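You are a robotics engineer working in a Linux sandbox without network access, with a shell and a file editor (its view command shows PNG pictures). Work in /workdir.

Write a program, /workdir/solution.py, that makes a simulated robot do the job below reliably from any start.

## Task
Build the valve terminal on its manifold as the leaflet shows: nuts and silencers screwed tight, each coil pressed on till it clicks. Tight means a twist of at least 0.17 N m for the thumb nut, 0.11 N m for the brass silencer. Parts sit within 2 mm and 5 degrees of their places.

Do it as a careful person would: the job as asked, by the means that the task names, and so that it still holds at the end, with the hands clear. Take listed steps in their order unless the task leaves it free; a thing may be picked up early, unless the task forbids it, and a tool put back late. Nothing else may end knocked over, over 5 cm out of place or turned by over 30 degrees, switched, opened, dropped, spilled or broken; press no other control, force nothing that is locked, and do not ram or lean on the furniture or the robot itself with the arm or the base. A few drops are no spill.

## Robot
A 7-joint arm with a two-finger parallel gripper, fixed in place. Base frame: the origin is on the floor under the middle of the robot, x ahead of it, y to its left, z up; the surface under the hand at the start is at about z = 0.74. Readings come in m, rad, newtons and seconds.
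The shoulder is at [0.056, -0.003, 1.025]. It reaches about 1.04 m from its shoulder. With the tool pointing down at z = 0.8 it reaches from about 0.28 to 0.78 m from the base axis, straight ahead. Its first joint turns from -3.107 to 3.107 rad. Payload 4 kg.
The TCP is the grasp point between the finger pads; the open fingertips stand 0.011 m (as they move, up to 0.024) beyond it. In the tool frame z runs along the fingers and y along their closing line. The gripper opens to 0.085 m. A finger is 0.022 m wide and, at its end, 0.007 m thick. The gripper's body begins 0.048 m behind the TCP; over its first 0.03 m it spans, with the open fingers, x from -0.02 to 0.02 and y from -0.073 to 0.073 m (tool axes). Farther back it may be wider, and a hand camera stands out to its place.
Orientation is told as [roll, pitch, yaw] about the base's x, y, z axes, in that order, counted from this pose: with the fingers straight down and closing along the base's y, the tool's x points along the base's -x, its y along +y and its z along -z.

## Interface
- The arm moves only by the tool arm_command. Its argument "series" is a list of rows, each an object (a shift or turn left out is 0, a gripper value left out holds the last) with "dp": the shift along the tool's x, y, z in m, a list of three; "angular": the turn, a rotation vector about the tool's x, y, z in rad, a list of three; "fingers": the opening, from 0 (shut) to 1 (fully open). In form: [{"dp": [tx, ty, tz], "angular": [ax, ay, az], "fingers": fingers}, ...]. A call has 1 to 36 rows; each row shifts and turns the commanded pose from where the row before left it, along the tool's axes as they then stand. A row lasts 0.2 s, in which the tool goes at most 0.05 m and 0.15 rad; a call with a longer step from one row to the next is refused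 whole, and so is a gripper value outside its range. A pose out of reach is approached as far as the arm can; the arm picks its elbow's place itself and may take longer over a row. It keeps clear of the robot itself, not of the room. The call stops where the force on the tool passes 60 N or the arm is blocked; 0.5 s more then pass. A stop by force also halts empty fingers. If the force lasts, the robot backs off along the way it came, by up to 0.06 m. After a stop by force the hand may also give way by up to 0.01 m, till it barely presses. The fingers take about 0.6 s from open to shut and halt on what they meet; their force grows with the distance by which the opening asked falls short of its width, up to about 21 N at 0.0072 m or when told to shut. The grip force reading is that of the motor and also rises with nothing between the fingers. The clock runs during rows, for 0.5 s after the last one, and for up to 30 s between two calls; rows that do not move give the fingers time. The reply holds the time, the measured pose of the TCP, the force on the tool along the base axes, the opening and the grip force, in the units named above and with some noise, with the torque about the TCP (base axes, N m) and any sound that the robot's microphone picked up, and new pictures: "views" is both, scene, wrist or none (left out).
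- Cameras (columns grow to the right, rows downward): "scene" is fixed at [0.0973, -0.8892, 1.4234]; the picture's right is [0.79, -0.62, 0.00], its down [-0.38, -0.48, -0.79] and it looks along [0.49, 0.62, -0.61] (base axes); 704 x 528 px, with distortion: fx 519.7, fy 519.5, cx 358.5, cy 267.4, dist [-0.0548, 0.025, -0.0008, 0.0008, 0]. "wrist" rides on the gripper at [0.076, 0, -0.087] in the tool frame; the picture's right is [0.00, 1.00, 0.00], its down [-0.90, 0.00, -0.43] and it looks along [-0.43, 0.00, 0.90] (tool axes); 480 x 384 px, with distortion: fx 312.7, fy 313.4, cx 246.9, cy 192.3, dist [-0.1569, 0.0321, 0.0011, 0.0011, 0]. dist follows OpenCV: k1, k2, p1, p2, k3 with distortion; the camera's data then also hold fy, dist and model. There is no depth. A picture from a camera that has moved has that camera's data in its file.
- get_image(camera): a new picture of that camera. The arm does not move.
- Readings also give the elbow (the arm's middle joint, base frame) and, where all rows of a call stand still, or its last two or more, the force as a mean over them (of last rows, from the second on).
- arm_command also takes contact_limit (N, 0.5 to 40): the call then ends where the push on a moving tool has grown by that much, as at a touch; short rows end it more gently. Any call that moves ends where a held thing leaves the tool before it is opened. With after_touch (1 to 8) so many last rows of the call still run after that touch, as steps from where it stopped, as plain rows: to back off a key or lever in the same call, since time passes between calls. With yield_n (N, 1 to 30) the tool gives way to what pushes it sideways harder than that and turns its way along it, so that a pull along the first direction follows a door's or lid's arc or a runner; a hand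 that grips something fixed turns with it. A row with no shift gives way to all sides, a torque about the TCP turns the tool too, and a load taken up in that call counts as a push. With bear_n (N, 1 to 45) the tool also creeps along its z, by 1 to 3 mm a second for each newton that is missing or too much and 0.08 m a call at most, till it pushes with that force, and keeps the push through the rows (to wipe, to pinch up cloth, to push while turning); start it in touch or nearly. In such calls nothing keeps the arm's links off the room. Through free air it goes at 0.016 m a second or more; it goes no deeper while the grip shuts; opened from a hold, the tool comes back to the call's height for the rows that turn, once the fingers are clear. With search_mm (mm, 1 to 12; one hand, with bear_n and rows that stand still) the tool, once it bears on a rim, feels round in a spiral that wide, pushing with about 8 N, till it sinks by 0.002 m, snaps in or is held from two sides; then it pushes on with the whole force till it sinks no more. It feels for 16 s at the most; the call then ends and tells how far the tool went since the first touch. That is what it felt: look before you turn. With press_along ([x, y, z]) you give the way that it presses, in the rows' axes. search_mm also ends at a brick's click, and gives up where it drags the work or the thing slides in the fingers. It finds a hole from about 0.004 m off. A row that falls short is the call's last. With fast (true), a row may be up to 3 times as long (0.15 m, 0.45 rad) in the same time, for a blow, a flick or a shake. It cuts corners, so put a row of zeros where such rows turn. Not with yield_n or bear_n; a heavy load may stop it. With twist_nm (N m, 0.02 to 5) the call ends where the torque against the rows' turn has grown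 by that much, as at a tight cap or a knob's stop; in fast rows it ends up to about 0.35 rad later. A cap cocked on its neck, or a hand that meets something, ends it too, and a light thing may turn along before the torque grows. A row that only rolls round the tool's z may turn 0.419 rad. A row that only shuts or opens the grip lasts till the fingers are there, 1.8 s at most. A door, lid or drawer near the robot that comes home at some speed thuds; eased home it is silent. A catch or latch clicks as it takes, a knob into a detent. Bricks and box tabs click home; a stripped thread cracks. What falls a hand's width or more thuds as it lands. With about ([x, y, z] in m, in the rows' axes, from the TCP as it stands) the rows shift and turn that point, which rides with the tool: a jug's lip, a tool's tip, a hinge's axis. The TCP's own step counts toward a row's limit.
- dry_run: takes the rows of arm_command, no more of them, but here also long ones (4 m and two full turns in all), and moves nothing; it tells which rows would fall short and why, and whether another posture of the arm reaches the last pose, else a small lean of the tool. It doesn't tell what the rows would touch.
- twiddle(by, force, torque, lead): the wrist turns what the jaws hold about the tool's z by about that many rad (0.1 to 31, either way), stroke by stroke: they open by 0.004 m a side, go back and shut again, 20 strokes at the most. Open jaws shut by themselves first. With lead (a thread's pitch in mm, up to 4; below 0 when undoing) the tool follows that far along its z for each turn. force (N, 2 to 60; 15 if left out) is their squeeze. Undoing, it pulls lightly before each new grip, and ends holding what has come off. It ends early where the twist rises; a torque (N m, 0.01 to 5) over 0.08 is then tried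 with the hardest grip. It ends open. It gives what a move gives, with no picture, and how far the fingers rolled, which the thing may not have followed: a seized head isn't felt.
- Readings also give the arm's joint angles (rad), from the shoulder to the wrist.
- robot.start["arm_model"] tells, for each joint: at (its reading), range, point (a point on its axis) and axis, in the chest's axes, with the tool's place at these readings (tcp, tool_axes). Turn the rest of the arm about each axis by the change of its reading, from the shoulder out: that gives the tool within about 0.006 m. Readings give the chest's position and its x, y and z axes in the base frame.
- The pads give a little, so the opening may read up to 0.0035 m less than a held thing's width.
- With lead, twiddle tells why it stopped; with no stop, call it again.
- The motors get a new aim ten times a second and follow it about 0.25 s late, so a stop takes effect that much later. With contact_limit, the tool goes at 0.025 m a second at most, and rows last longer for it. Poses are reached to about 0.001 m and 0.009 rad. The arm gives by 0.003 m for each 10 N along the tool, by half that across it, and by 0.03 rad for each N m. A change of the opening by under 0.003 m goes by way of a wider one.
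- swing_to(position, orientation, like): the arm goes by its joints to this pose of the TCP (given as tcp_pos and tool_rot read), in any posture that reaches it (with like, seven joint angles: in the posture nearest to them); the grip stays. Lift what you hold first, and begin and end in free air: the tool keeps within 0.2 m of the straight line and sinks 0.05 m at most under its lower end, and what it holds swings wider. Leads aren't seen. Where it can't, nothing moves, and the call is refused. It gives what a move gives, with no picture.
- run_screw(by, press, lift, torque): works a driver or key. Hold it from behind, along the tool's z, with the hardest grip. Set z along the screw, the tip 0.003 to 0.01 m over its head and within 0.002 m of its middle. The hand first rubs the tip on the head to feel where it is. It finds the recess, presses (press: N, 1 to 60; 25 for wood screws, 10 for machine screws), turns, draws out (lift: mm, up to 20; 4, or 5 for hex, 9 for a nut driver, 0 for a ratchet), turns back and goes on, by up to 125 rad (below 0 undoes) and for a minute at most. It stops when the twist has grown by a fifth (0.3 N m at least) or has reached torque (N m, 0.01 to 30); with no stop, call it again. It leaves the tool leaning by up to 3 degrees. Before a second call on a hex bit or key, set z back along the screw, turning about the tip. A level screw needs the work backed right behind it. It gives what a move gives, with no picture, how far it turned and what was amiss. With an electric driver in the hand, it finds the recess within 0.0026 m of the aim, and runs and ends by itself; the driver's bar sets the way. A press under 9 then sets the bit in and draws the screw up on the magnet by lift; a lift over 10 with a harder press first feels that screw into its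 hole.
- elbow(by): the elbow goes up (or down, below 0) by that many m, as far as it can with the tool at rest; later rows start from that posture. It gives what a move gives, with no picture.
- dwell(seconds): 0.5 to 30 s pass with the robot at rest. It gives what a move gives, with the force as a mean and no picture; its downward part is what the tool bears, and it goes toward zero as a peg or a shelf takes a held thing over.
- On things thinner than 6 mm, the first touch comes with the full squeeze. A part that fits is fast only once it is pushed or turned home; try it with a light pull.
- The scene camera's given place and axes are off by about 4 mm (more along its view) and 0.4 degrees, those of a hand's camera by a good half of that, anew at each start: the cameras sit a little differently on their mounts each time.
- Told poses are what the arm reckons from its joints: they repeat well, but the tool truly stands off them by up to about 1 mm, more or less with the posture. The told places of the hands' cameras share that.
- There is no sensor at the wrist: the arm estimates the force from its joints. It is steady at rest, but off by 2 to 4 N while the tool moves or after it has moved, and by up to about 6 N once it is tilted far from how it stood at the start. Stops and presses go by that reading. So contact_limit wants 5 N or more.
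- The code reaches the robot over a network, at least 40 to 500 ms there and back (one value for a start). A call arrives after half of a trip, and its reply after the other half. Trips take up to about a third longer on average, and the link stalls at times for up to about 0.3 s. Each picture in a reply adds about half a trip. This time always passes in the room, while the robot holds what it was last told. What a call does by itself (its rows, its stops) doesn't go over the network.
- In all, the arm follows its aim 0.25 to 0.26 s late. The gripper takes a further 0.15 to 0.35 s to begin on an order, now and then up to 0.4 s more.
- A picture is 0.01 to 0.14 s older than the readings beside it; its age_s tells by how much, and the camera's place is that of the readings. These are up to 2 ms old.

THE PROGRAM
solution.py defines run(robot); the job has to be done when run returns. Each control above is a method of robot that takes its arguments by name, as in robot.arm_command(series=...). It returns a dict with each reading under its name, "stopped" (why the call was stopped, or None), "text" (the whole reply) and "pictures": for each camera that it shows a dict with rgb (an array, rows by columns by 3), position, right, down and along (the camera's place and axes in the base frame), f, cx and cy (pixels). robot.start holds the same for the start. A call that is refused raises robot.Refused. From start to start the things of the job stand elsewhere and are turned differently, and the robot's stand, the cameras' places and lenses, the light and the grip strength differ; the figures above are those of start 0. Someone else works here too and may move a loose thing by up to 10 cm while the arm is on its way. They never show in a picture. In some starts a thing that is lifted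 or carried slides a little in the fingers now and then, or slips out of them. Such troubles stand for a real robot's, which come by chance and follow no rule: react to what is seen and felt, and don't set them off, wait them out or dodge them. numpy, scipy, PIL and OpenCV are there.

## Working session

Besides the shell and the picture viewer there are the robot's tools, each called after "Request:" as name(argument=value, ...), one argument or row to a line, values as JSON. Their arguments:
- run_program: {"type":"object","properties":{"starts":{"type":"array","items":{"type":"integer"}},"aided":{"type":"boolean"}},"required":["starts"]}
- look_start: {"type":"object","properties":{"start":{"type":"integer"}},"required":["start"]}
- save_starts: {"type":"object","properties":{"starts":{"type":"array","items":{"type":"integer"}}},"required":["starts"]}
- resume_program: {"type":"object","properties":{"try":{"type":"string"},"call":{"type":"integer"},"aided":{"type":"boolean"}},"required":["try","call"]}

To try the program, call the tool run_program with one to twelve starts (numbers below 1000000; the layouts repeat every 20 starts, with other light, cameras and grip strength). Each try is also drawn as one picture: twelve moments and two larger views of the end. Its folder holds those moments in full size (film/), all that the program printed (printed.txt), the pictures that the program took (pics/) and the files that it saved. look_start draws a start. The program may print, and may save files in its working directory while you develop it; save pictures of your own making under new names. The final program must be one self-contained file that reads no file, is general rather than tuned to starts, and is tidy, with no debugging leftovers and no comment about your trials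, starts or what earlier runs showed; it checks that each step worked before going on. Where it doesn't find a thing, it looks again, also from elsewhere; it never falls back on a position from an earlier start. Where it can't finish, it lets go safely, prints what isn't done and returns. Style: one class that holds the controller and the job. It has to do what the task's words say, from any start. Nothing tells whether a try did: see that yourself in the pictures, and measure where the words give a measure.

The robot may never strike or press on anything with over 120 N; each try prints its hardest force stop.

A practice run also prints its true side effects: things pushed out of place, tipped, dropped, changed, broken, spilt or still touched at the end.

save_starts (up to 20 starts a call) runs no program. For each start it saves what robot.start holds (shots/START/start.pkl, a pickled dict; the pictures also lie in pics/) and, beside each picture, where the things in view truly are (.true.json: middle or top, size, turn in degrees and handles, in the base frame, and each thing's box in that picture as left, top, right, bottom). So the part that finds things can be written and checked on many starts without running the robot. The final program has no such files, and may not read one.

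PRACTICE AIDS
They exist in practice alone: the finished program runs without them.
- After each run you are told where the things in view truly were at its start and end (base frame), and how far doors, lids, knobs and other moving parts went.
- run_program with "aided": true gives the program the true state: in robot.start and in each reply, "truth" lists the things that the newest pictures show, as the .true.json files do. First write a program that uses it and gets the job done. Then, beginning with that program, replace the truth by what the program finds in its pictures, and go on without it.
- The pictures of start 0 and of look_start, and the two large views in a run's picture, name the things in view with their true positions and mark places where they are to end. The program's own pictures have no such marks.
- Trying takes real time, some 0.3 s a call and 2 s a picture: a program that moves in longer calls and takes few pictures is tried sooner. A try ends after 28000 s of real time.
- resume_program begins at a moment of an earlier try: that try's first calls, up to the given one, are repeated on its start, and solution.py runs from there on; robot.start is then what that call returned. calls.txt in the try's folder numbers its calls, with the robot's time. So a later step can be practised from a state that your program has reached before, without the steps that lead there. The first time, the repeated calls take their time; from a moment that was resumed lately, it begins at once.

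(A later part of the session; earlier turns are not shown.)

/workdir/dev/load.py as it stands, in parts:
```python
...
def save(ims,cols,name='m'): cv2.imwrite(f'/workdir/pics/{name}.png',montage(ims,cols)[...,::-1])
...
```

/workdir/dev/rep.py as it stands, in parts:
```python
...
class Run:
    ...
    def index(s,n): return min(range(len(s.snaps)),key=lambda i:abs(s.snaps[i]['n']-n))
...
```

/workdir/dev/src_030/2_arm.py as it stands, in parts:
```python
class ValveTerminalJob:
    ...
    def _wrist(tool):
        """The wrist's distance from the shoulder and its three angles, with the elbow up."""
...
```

View /workdir/runs/031_start160/film.png

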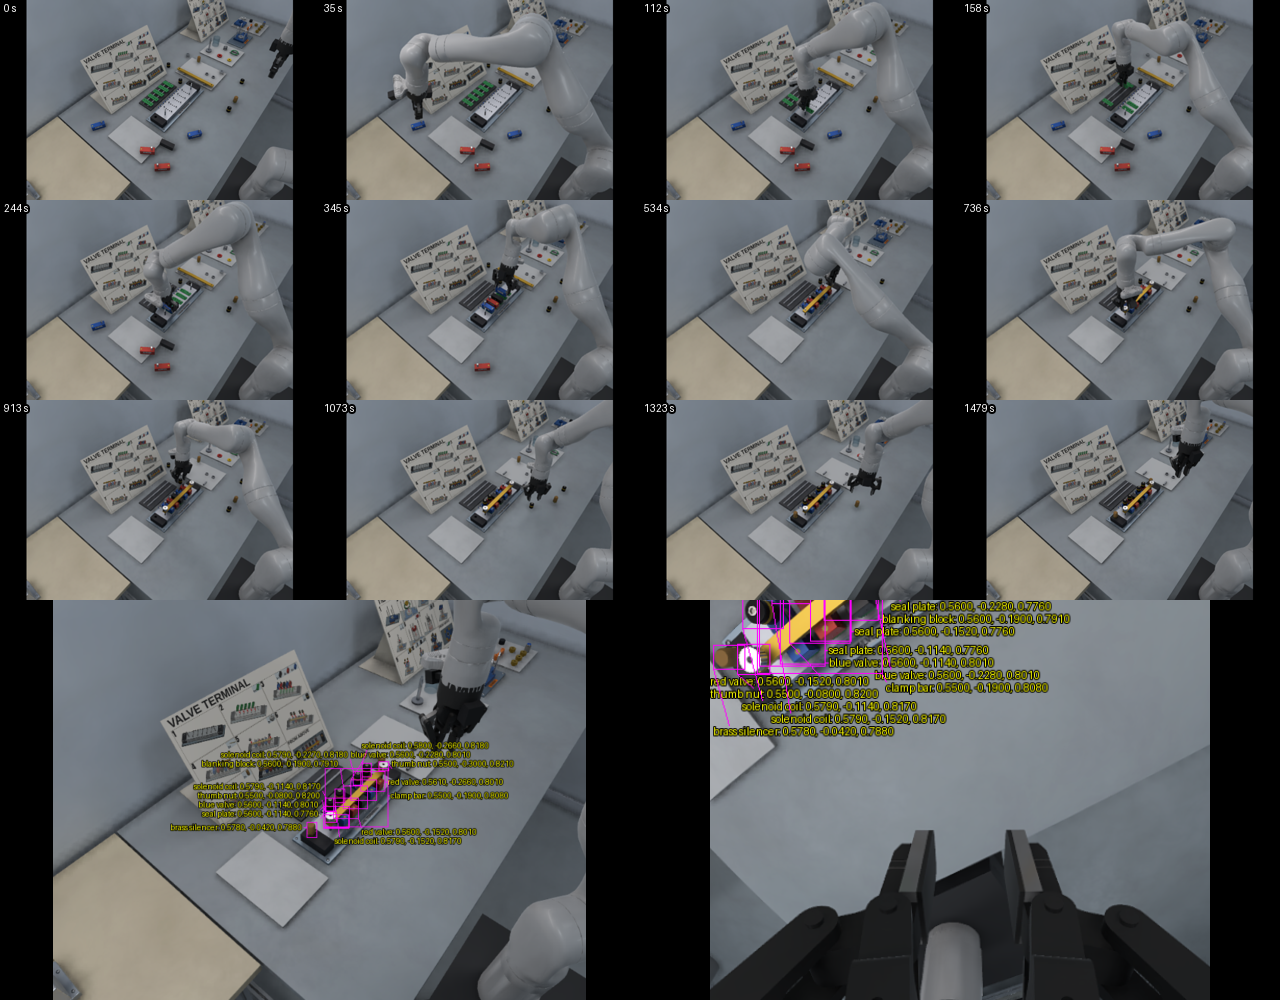

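```bash
cd /workdir && cat > dev/mont031.py <<'EOF'
import glob, numpy as np, cv2
from PIL import Image
tiles=[]
for d in sorted(glob.glob('runs/031_*')):
    f=sorted(glob.glob(d+'/film/*.png'))[-1]
    im=np.array(Image.open(f).convert('RGB'))
    hsv=cv2.cvtColor(im,cv2.COLOR_RGB2HSV)
    m=((hsv[...,0]>12)&(hsv[...,0]<30)&(hsv[...,1]>130)&(hsv[...,2]>120)).astype(np.uint8)
    n,l,s,c=cv2.connectedComponentsWithStats(m)
    k=1+np.argmax(s[1:,4]); cx,cy=map(int,c[k])
    p=cv2.copyMakeBorder(im,100,100,100,100,cv2.BORDER_CONSTANT)
    t=p[cy+100-60:cy+100+60,cx+100-80:cx+100+80]
    t=cv2.resize(t,(480,360),interpolation=cv2.INTER_CUBIC)
    cv2.putText(t,d[-3:],(5,22),0,0.8,(255,255,0),2)
    tiles.append(t)
rows=[np.hstack(tiles[i:i+4]) for i in range(0,12,4)]
Image.fromarray(np.vstack(rows)).save('dev/mont031_end.png')
tiles=[]
for d in sorted(glob.glob('runs/031_*')):
    fs=sorted(glob.glob(d+'/pics/*_wrist.png'),key=lambda s:int(s.split('/')[-1].split('_')[0]))
    t=np.array(Image.open(fs[-1]).convert('RGB'))
    cv2.putText(t,d[-3:],(5,22),0,0.8,(255,255,0),2)
    tiles.append(t)
rows=[np.hstack(tiles[i:i+4]) for i in range(0,12,4)]
Image.fromarray(np.vstack(rows)).save('dev/mont031_wrist.png')
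EOF
python3 dev/mont031.py
```

```text
(no output)
```

View /workdir/dev/mont031_end.png

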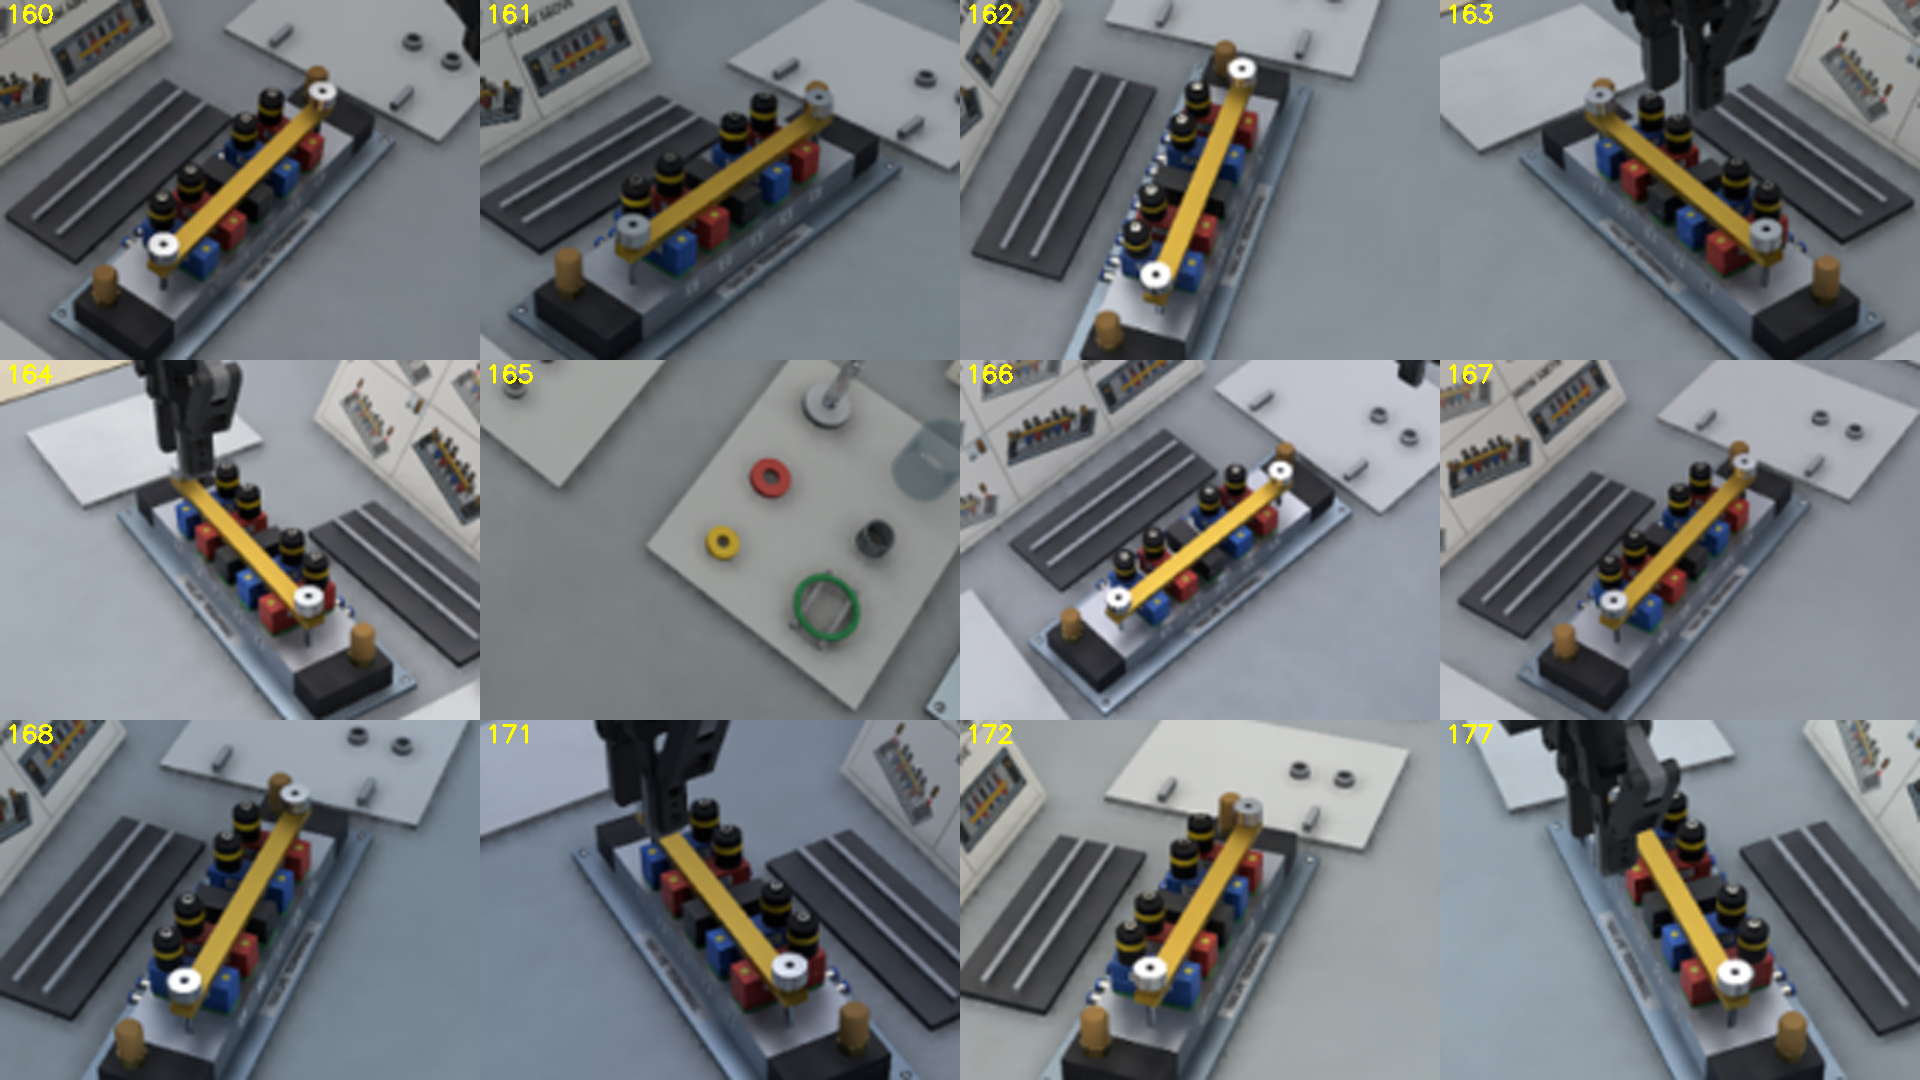

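View /workdir/dev/mont031_wrist.png

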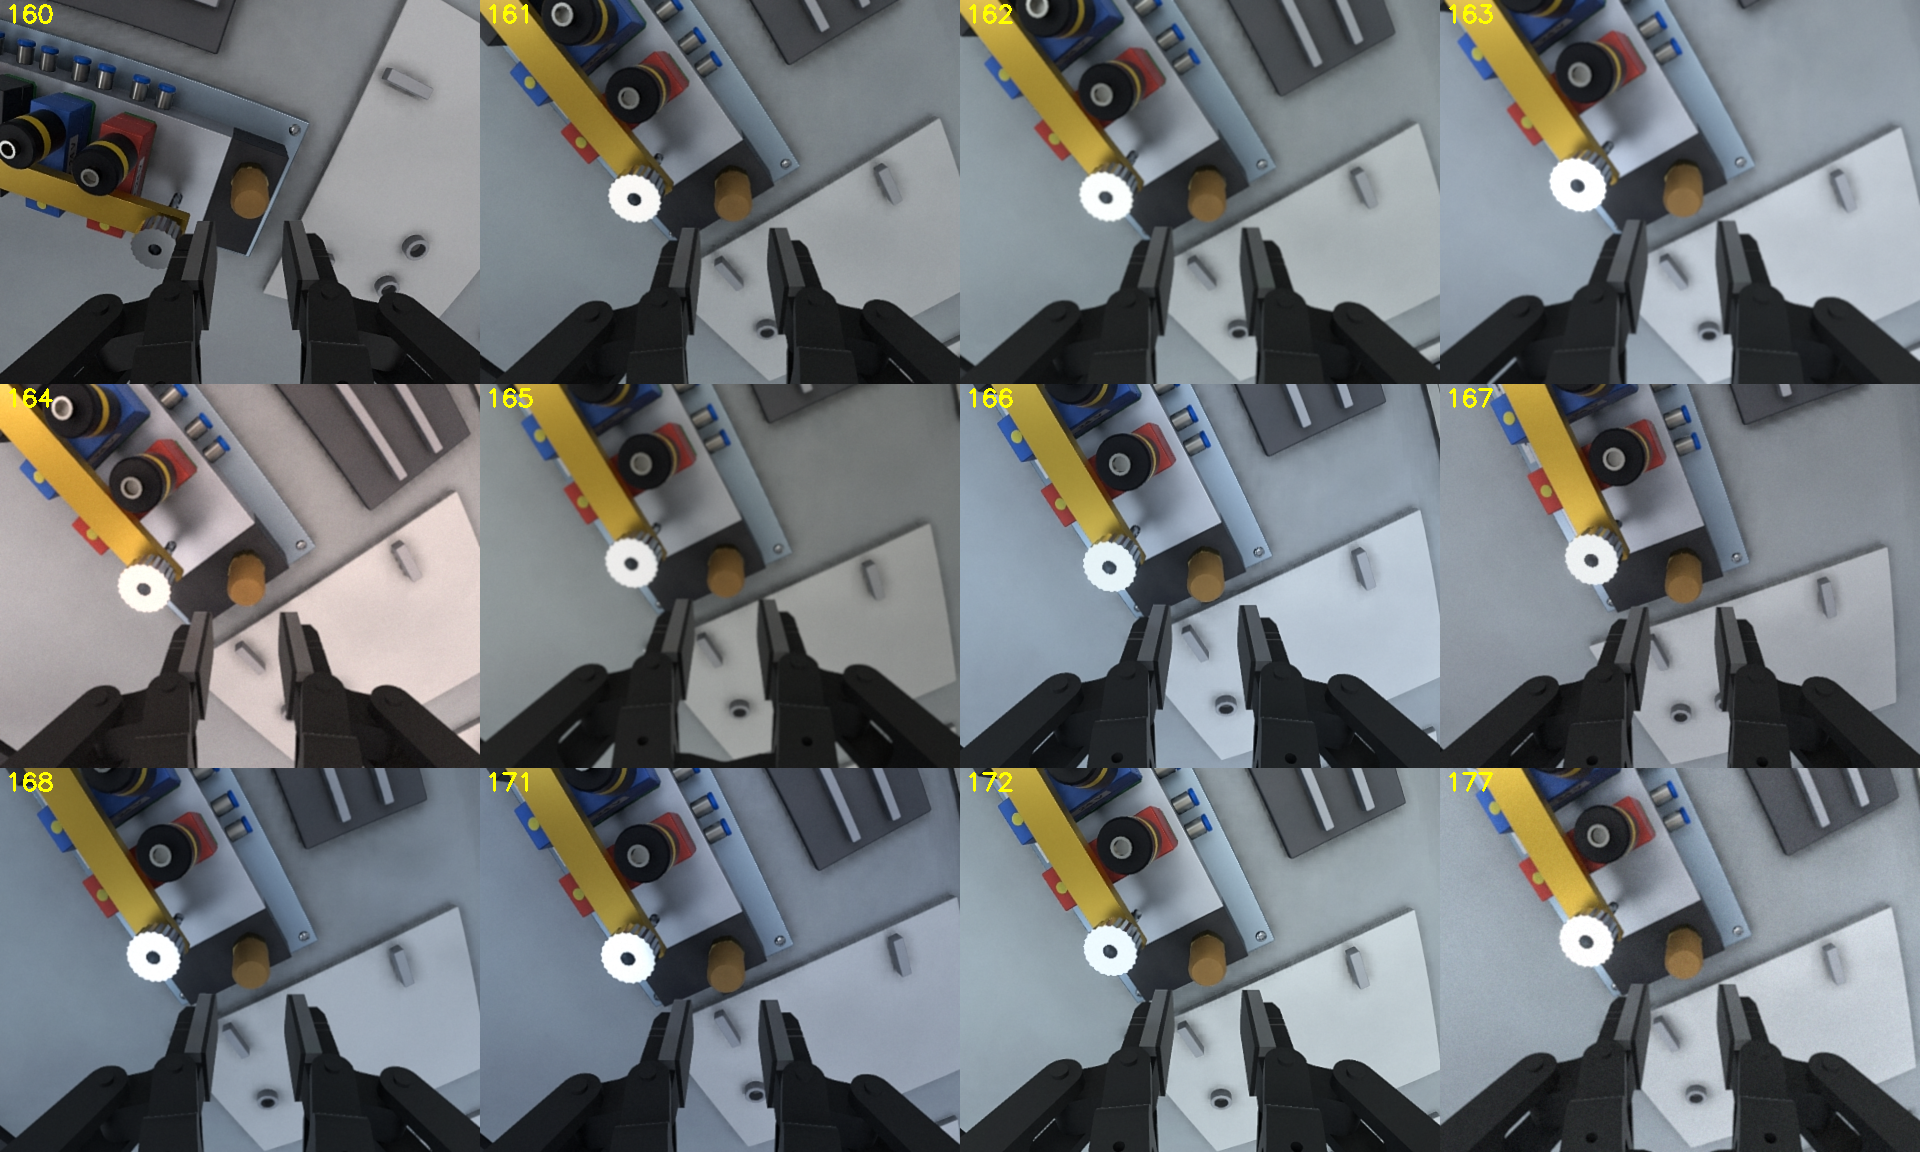

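```bash
cd /workdir && cat > dev/mont031b.py <<'EOF'
import glob, numpy as np, cv2
from PIL import Image
rows=[]
for s in (164,165,171,177):
    d=f'runs/031_start{s}'
    fs=sorted(glob.glob(d+'/pics/*_wrist.png'),key=lambda s:int(s.split('/')[-1].split('_')[0]))
    last=int(fs[-1].split('/')[-1].split('_')[0])
    print(s,[f.split('/')[-1][:4] for f in fs[-16:]])
    film=np.array(Image.open(sorted(glob.glob(d+'/film/*.png'))[-1]).convert('RGB'))
    film=cv2.resize(film,(614,384))
    nums=[int(f.split('/')[-1].split('_')[0]) for f in fs]
    idx=[i for i in range(1,len(nums)) if nums[i]-nums[i-1]>25][-4:-1]
    t=[film]+[np.array(Image.open(fs[i]).convert('RGB')) for i in idx]
    for k,i in enumerate(idx): cv2.putText(t[k+1],f'{s} #{nums[i]}',(5,22),0,0.8,(255,255,0),2)
    rows.append(np.hstack(t))
Image.fromarray(np.vstack(rows)).save('dev/mont031_b.png')
EOF
python3 dev/mont031b.py
```

```text
164 ['653_', '661_', '669_', '672_', '675_', '678_', '685_', '691_', '694_', '697_', '705_', '758_', '762_', '765_', '772_', '827_']
165 ['588_', '595_', '607_', '610_', '613_', '616_', '623_', '629_', '632_', '635_', '643_', '695_', '699_', '702_', '709_', '761_']
171 ['738_', '741_', '744_', '751_', '757_', '760_', '763_', '771_', '825_', '829_', '833_', '840_', '850_', '853_', '860_', '912_']
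177 ['661_', '664_', '672_', '681_', '685_', '688_', '695_', '704_', '708_', '711_', '718_', '772_', '776_', '779_', '786_', '841_']
```

View /workdir/dev/mont031_b.png

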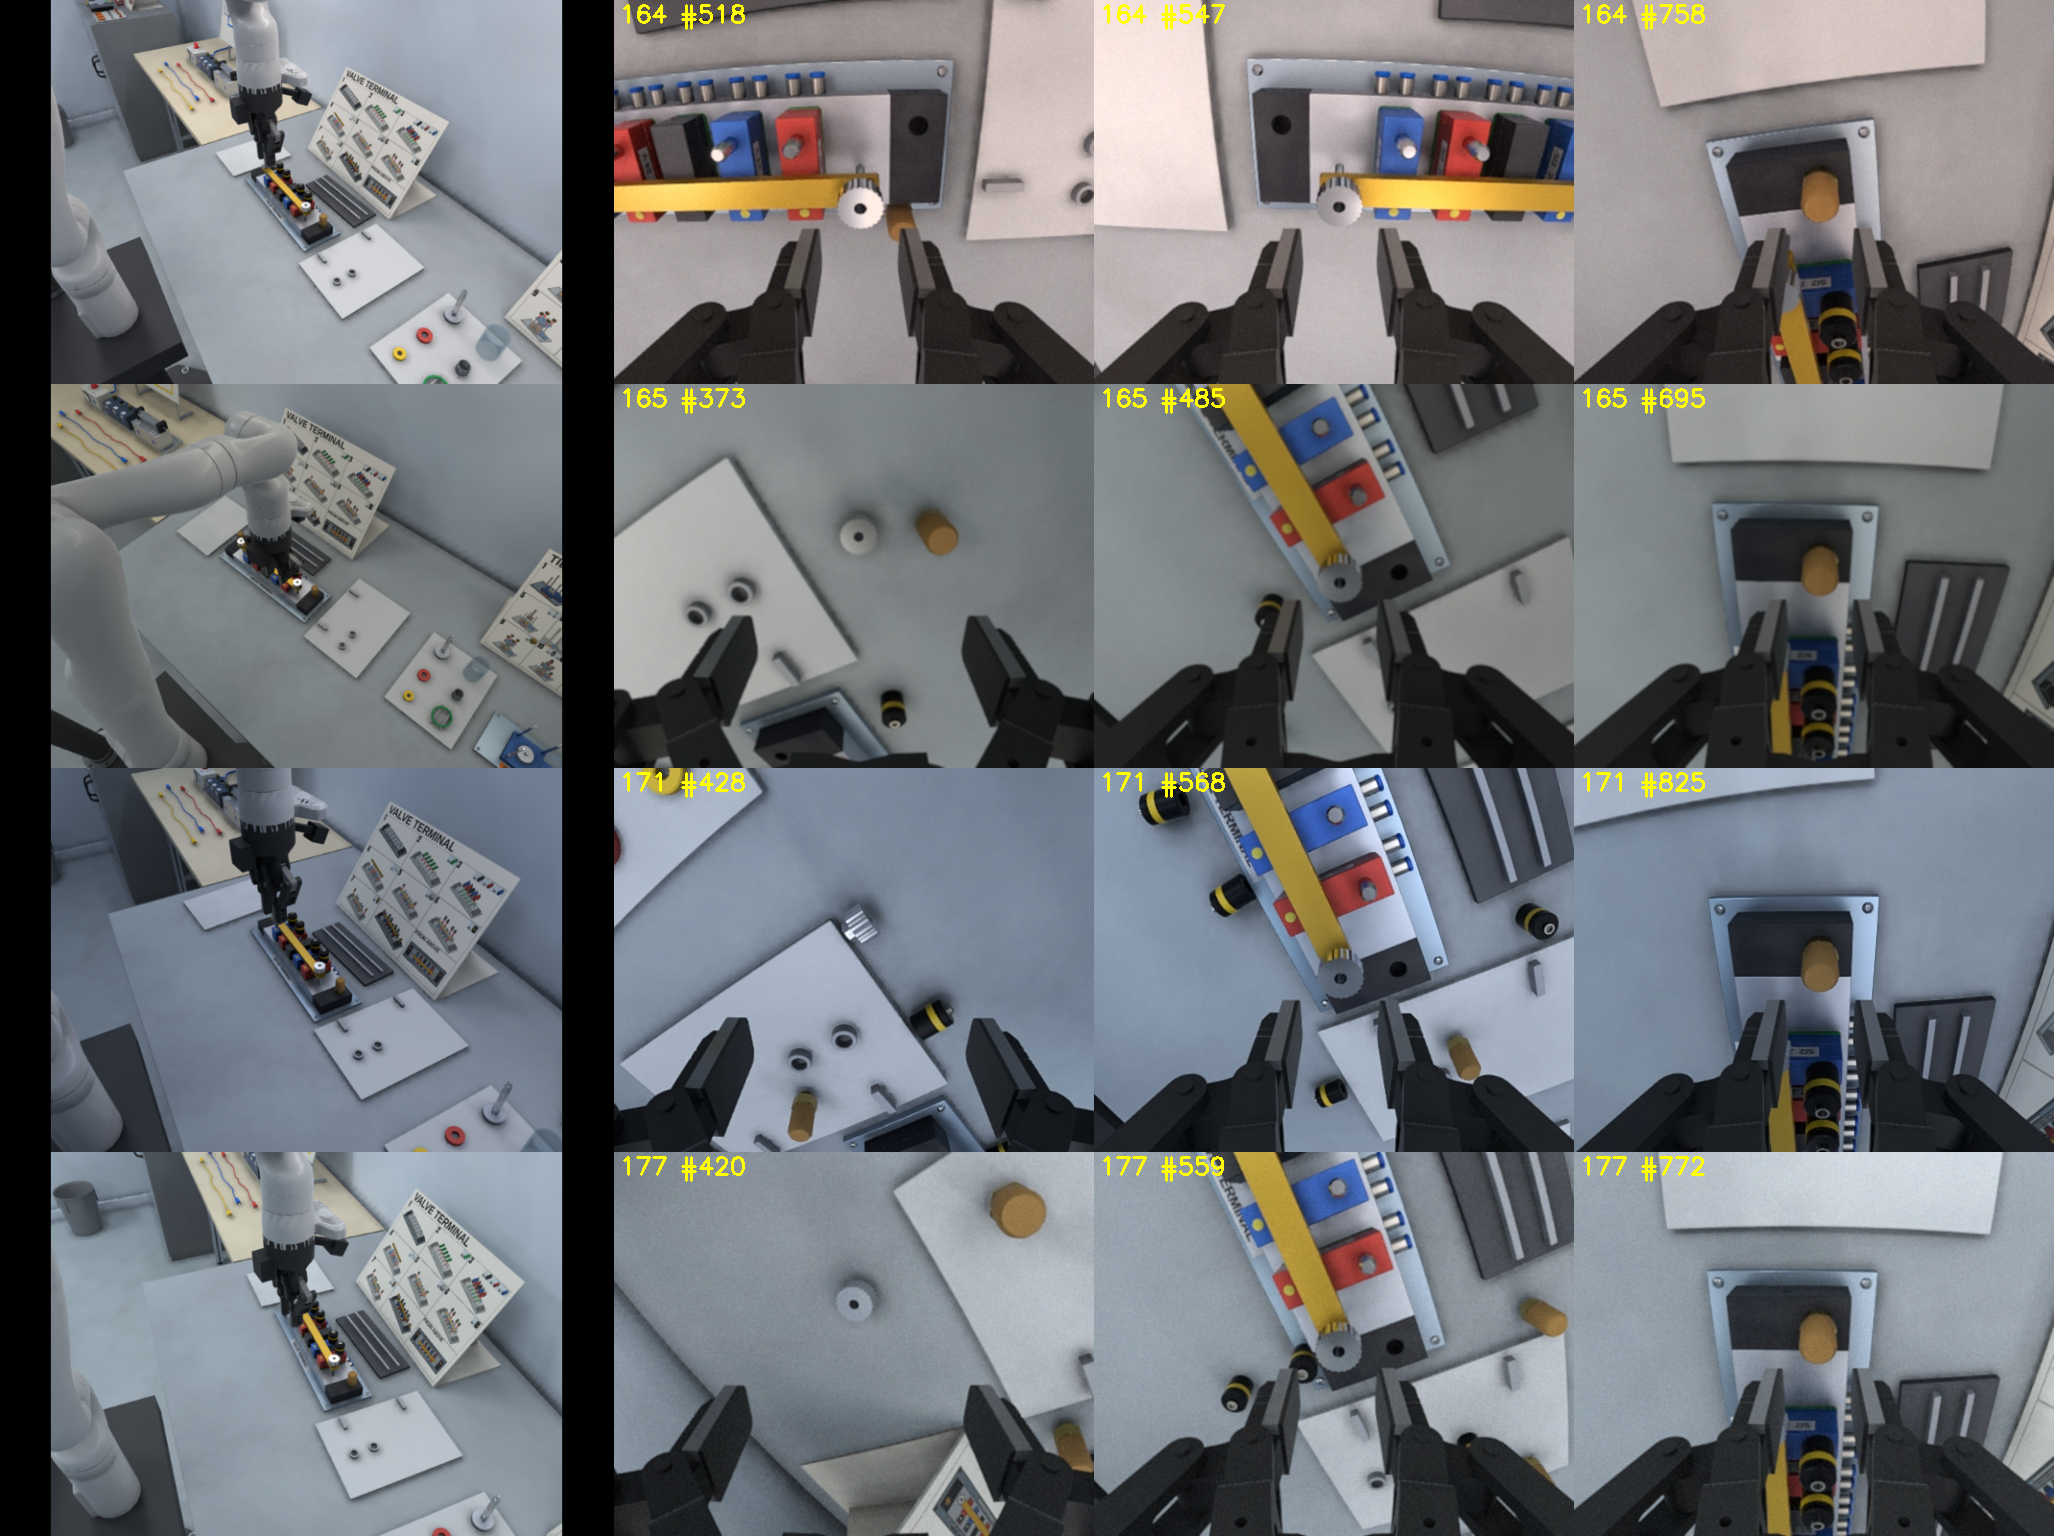

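```bash
cd /workdir && cat > dev/mont031c.py <<'EOF'
import glob, numpy as np, cv2
from PIL import Image
rows=[]
for s,lo,hi in ((171,440,568),(177,421,559)):
    d=f'runs/031_start{s}'
    fs=sorted(glob.glob(d+'/pics/*_wrist.png'),key=lambda s:int(s.split('/')[-1].split('_')[0]))
    nums=[int(f.split('/')[-1].split('_')[0]) for f in fs]
    k=nums.index(hi)
    sel=list(range(k-4,k+4))
    t=[]
    for i in sel:
        im=np.array(Image.open(fs[i]).convert('RGB')); cv2.putText(im,f'{s} #{nums[i]}',(5,22),0,0.8,(255,255,0),2); t.append(im)
    rows+= [np.hstack(t[:4]),np.hstack(t[4:])]
Image.fromarray(np.vstack(rows)).save('dev/mont031_c.png')
EOF
python3 dev/mont031c.py
```

```text
(no output)
```

View /workdir/dev/mont031_c.png

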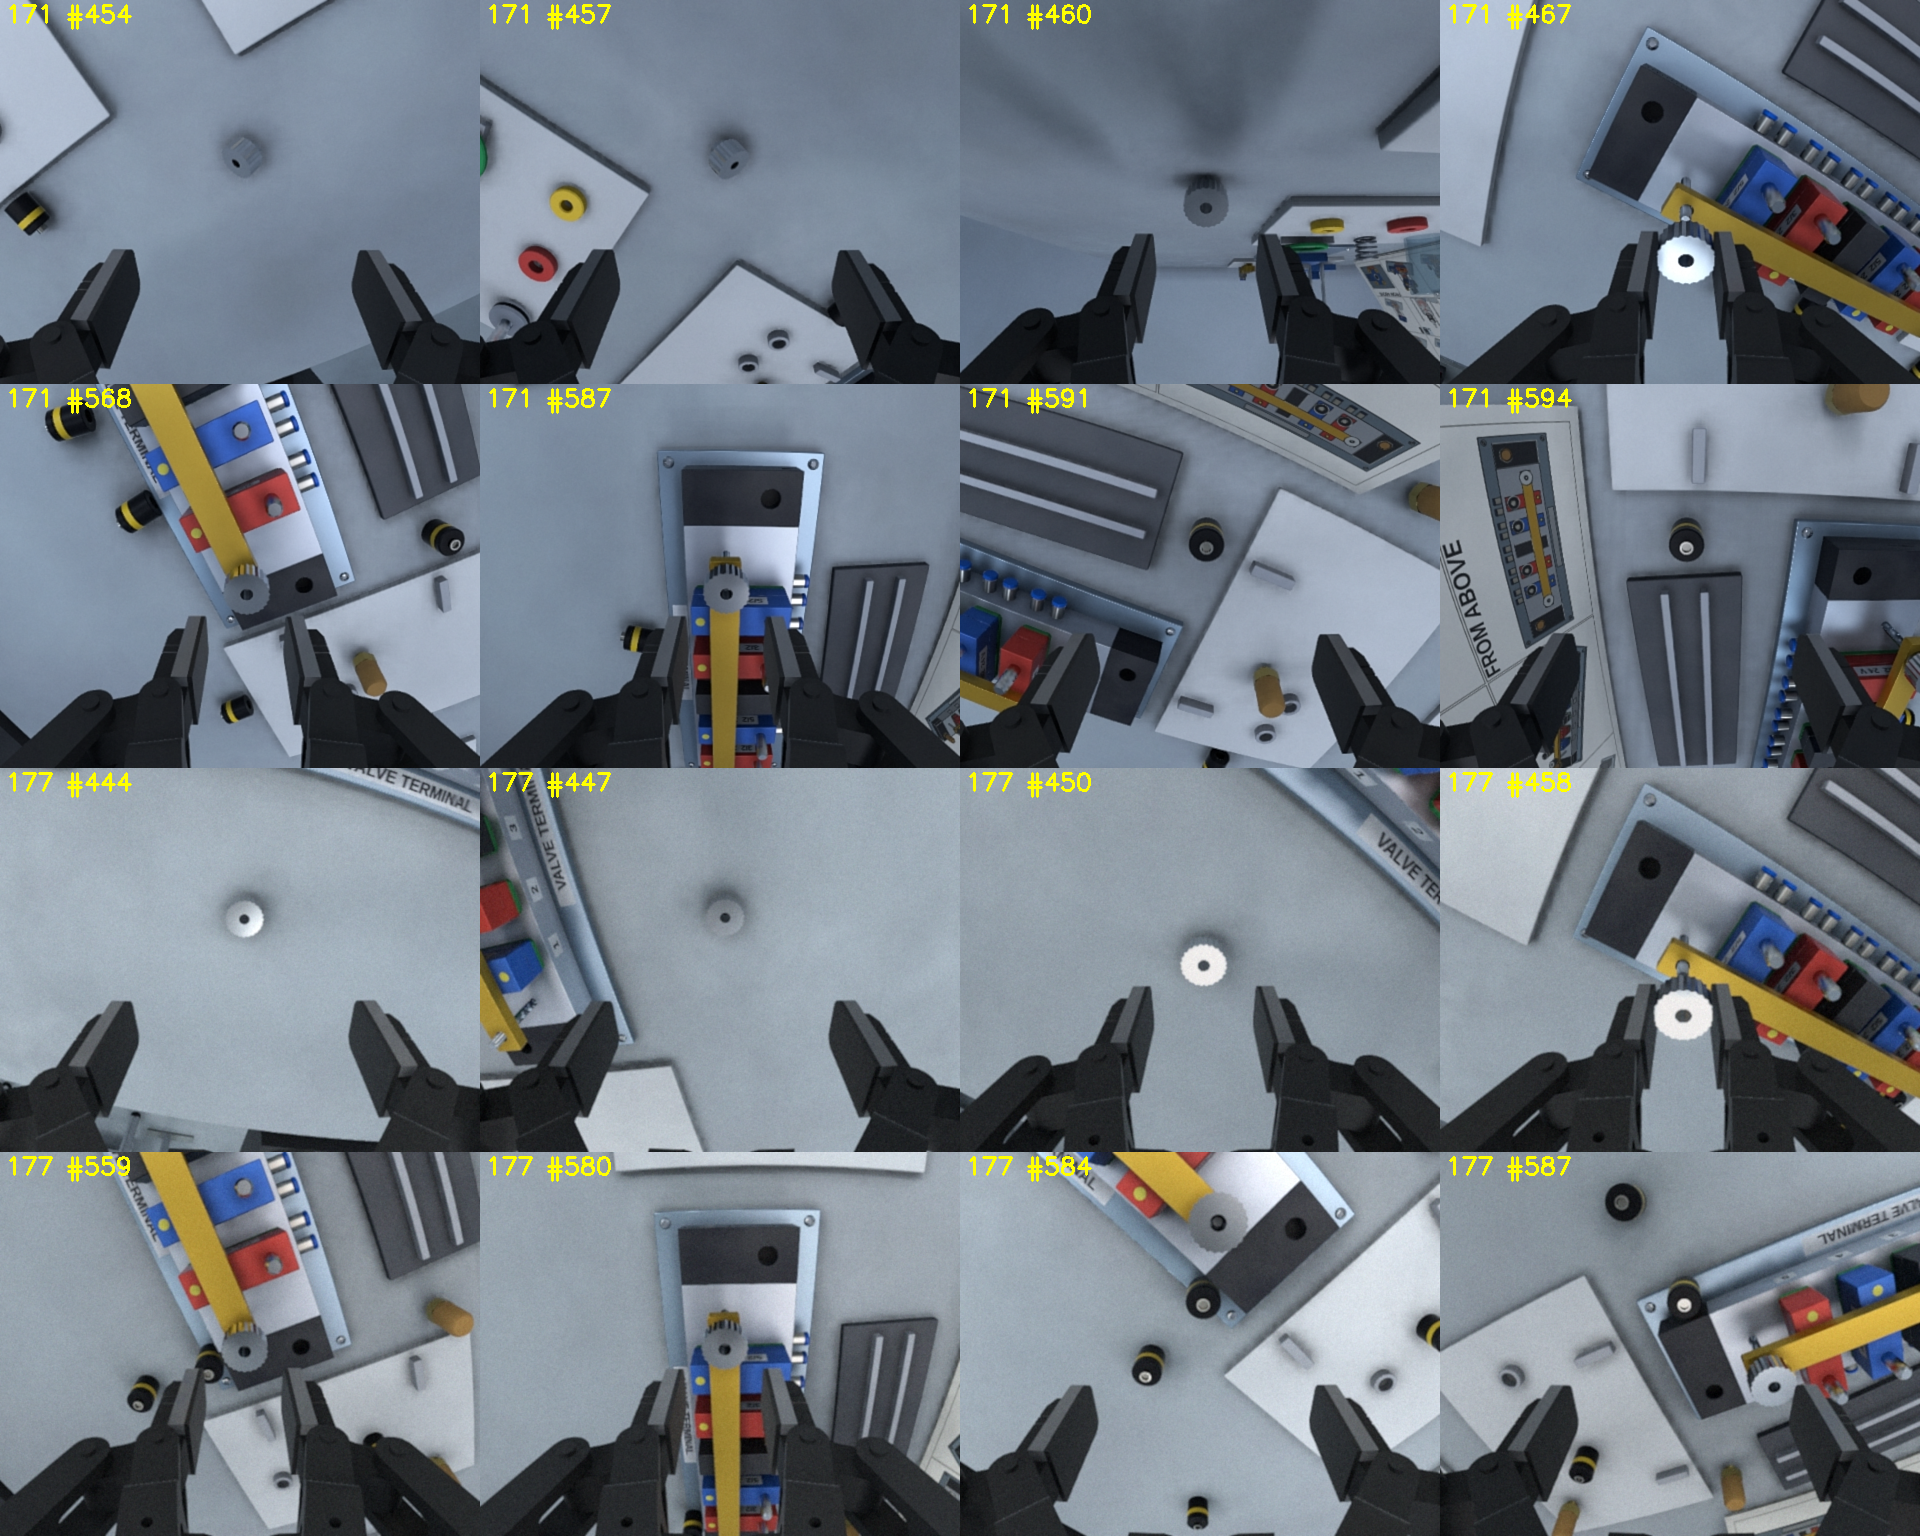

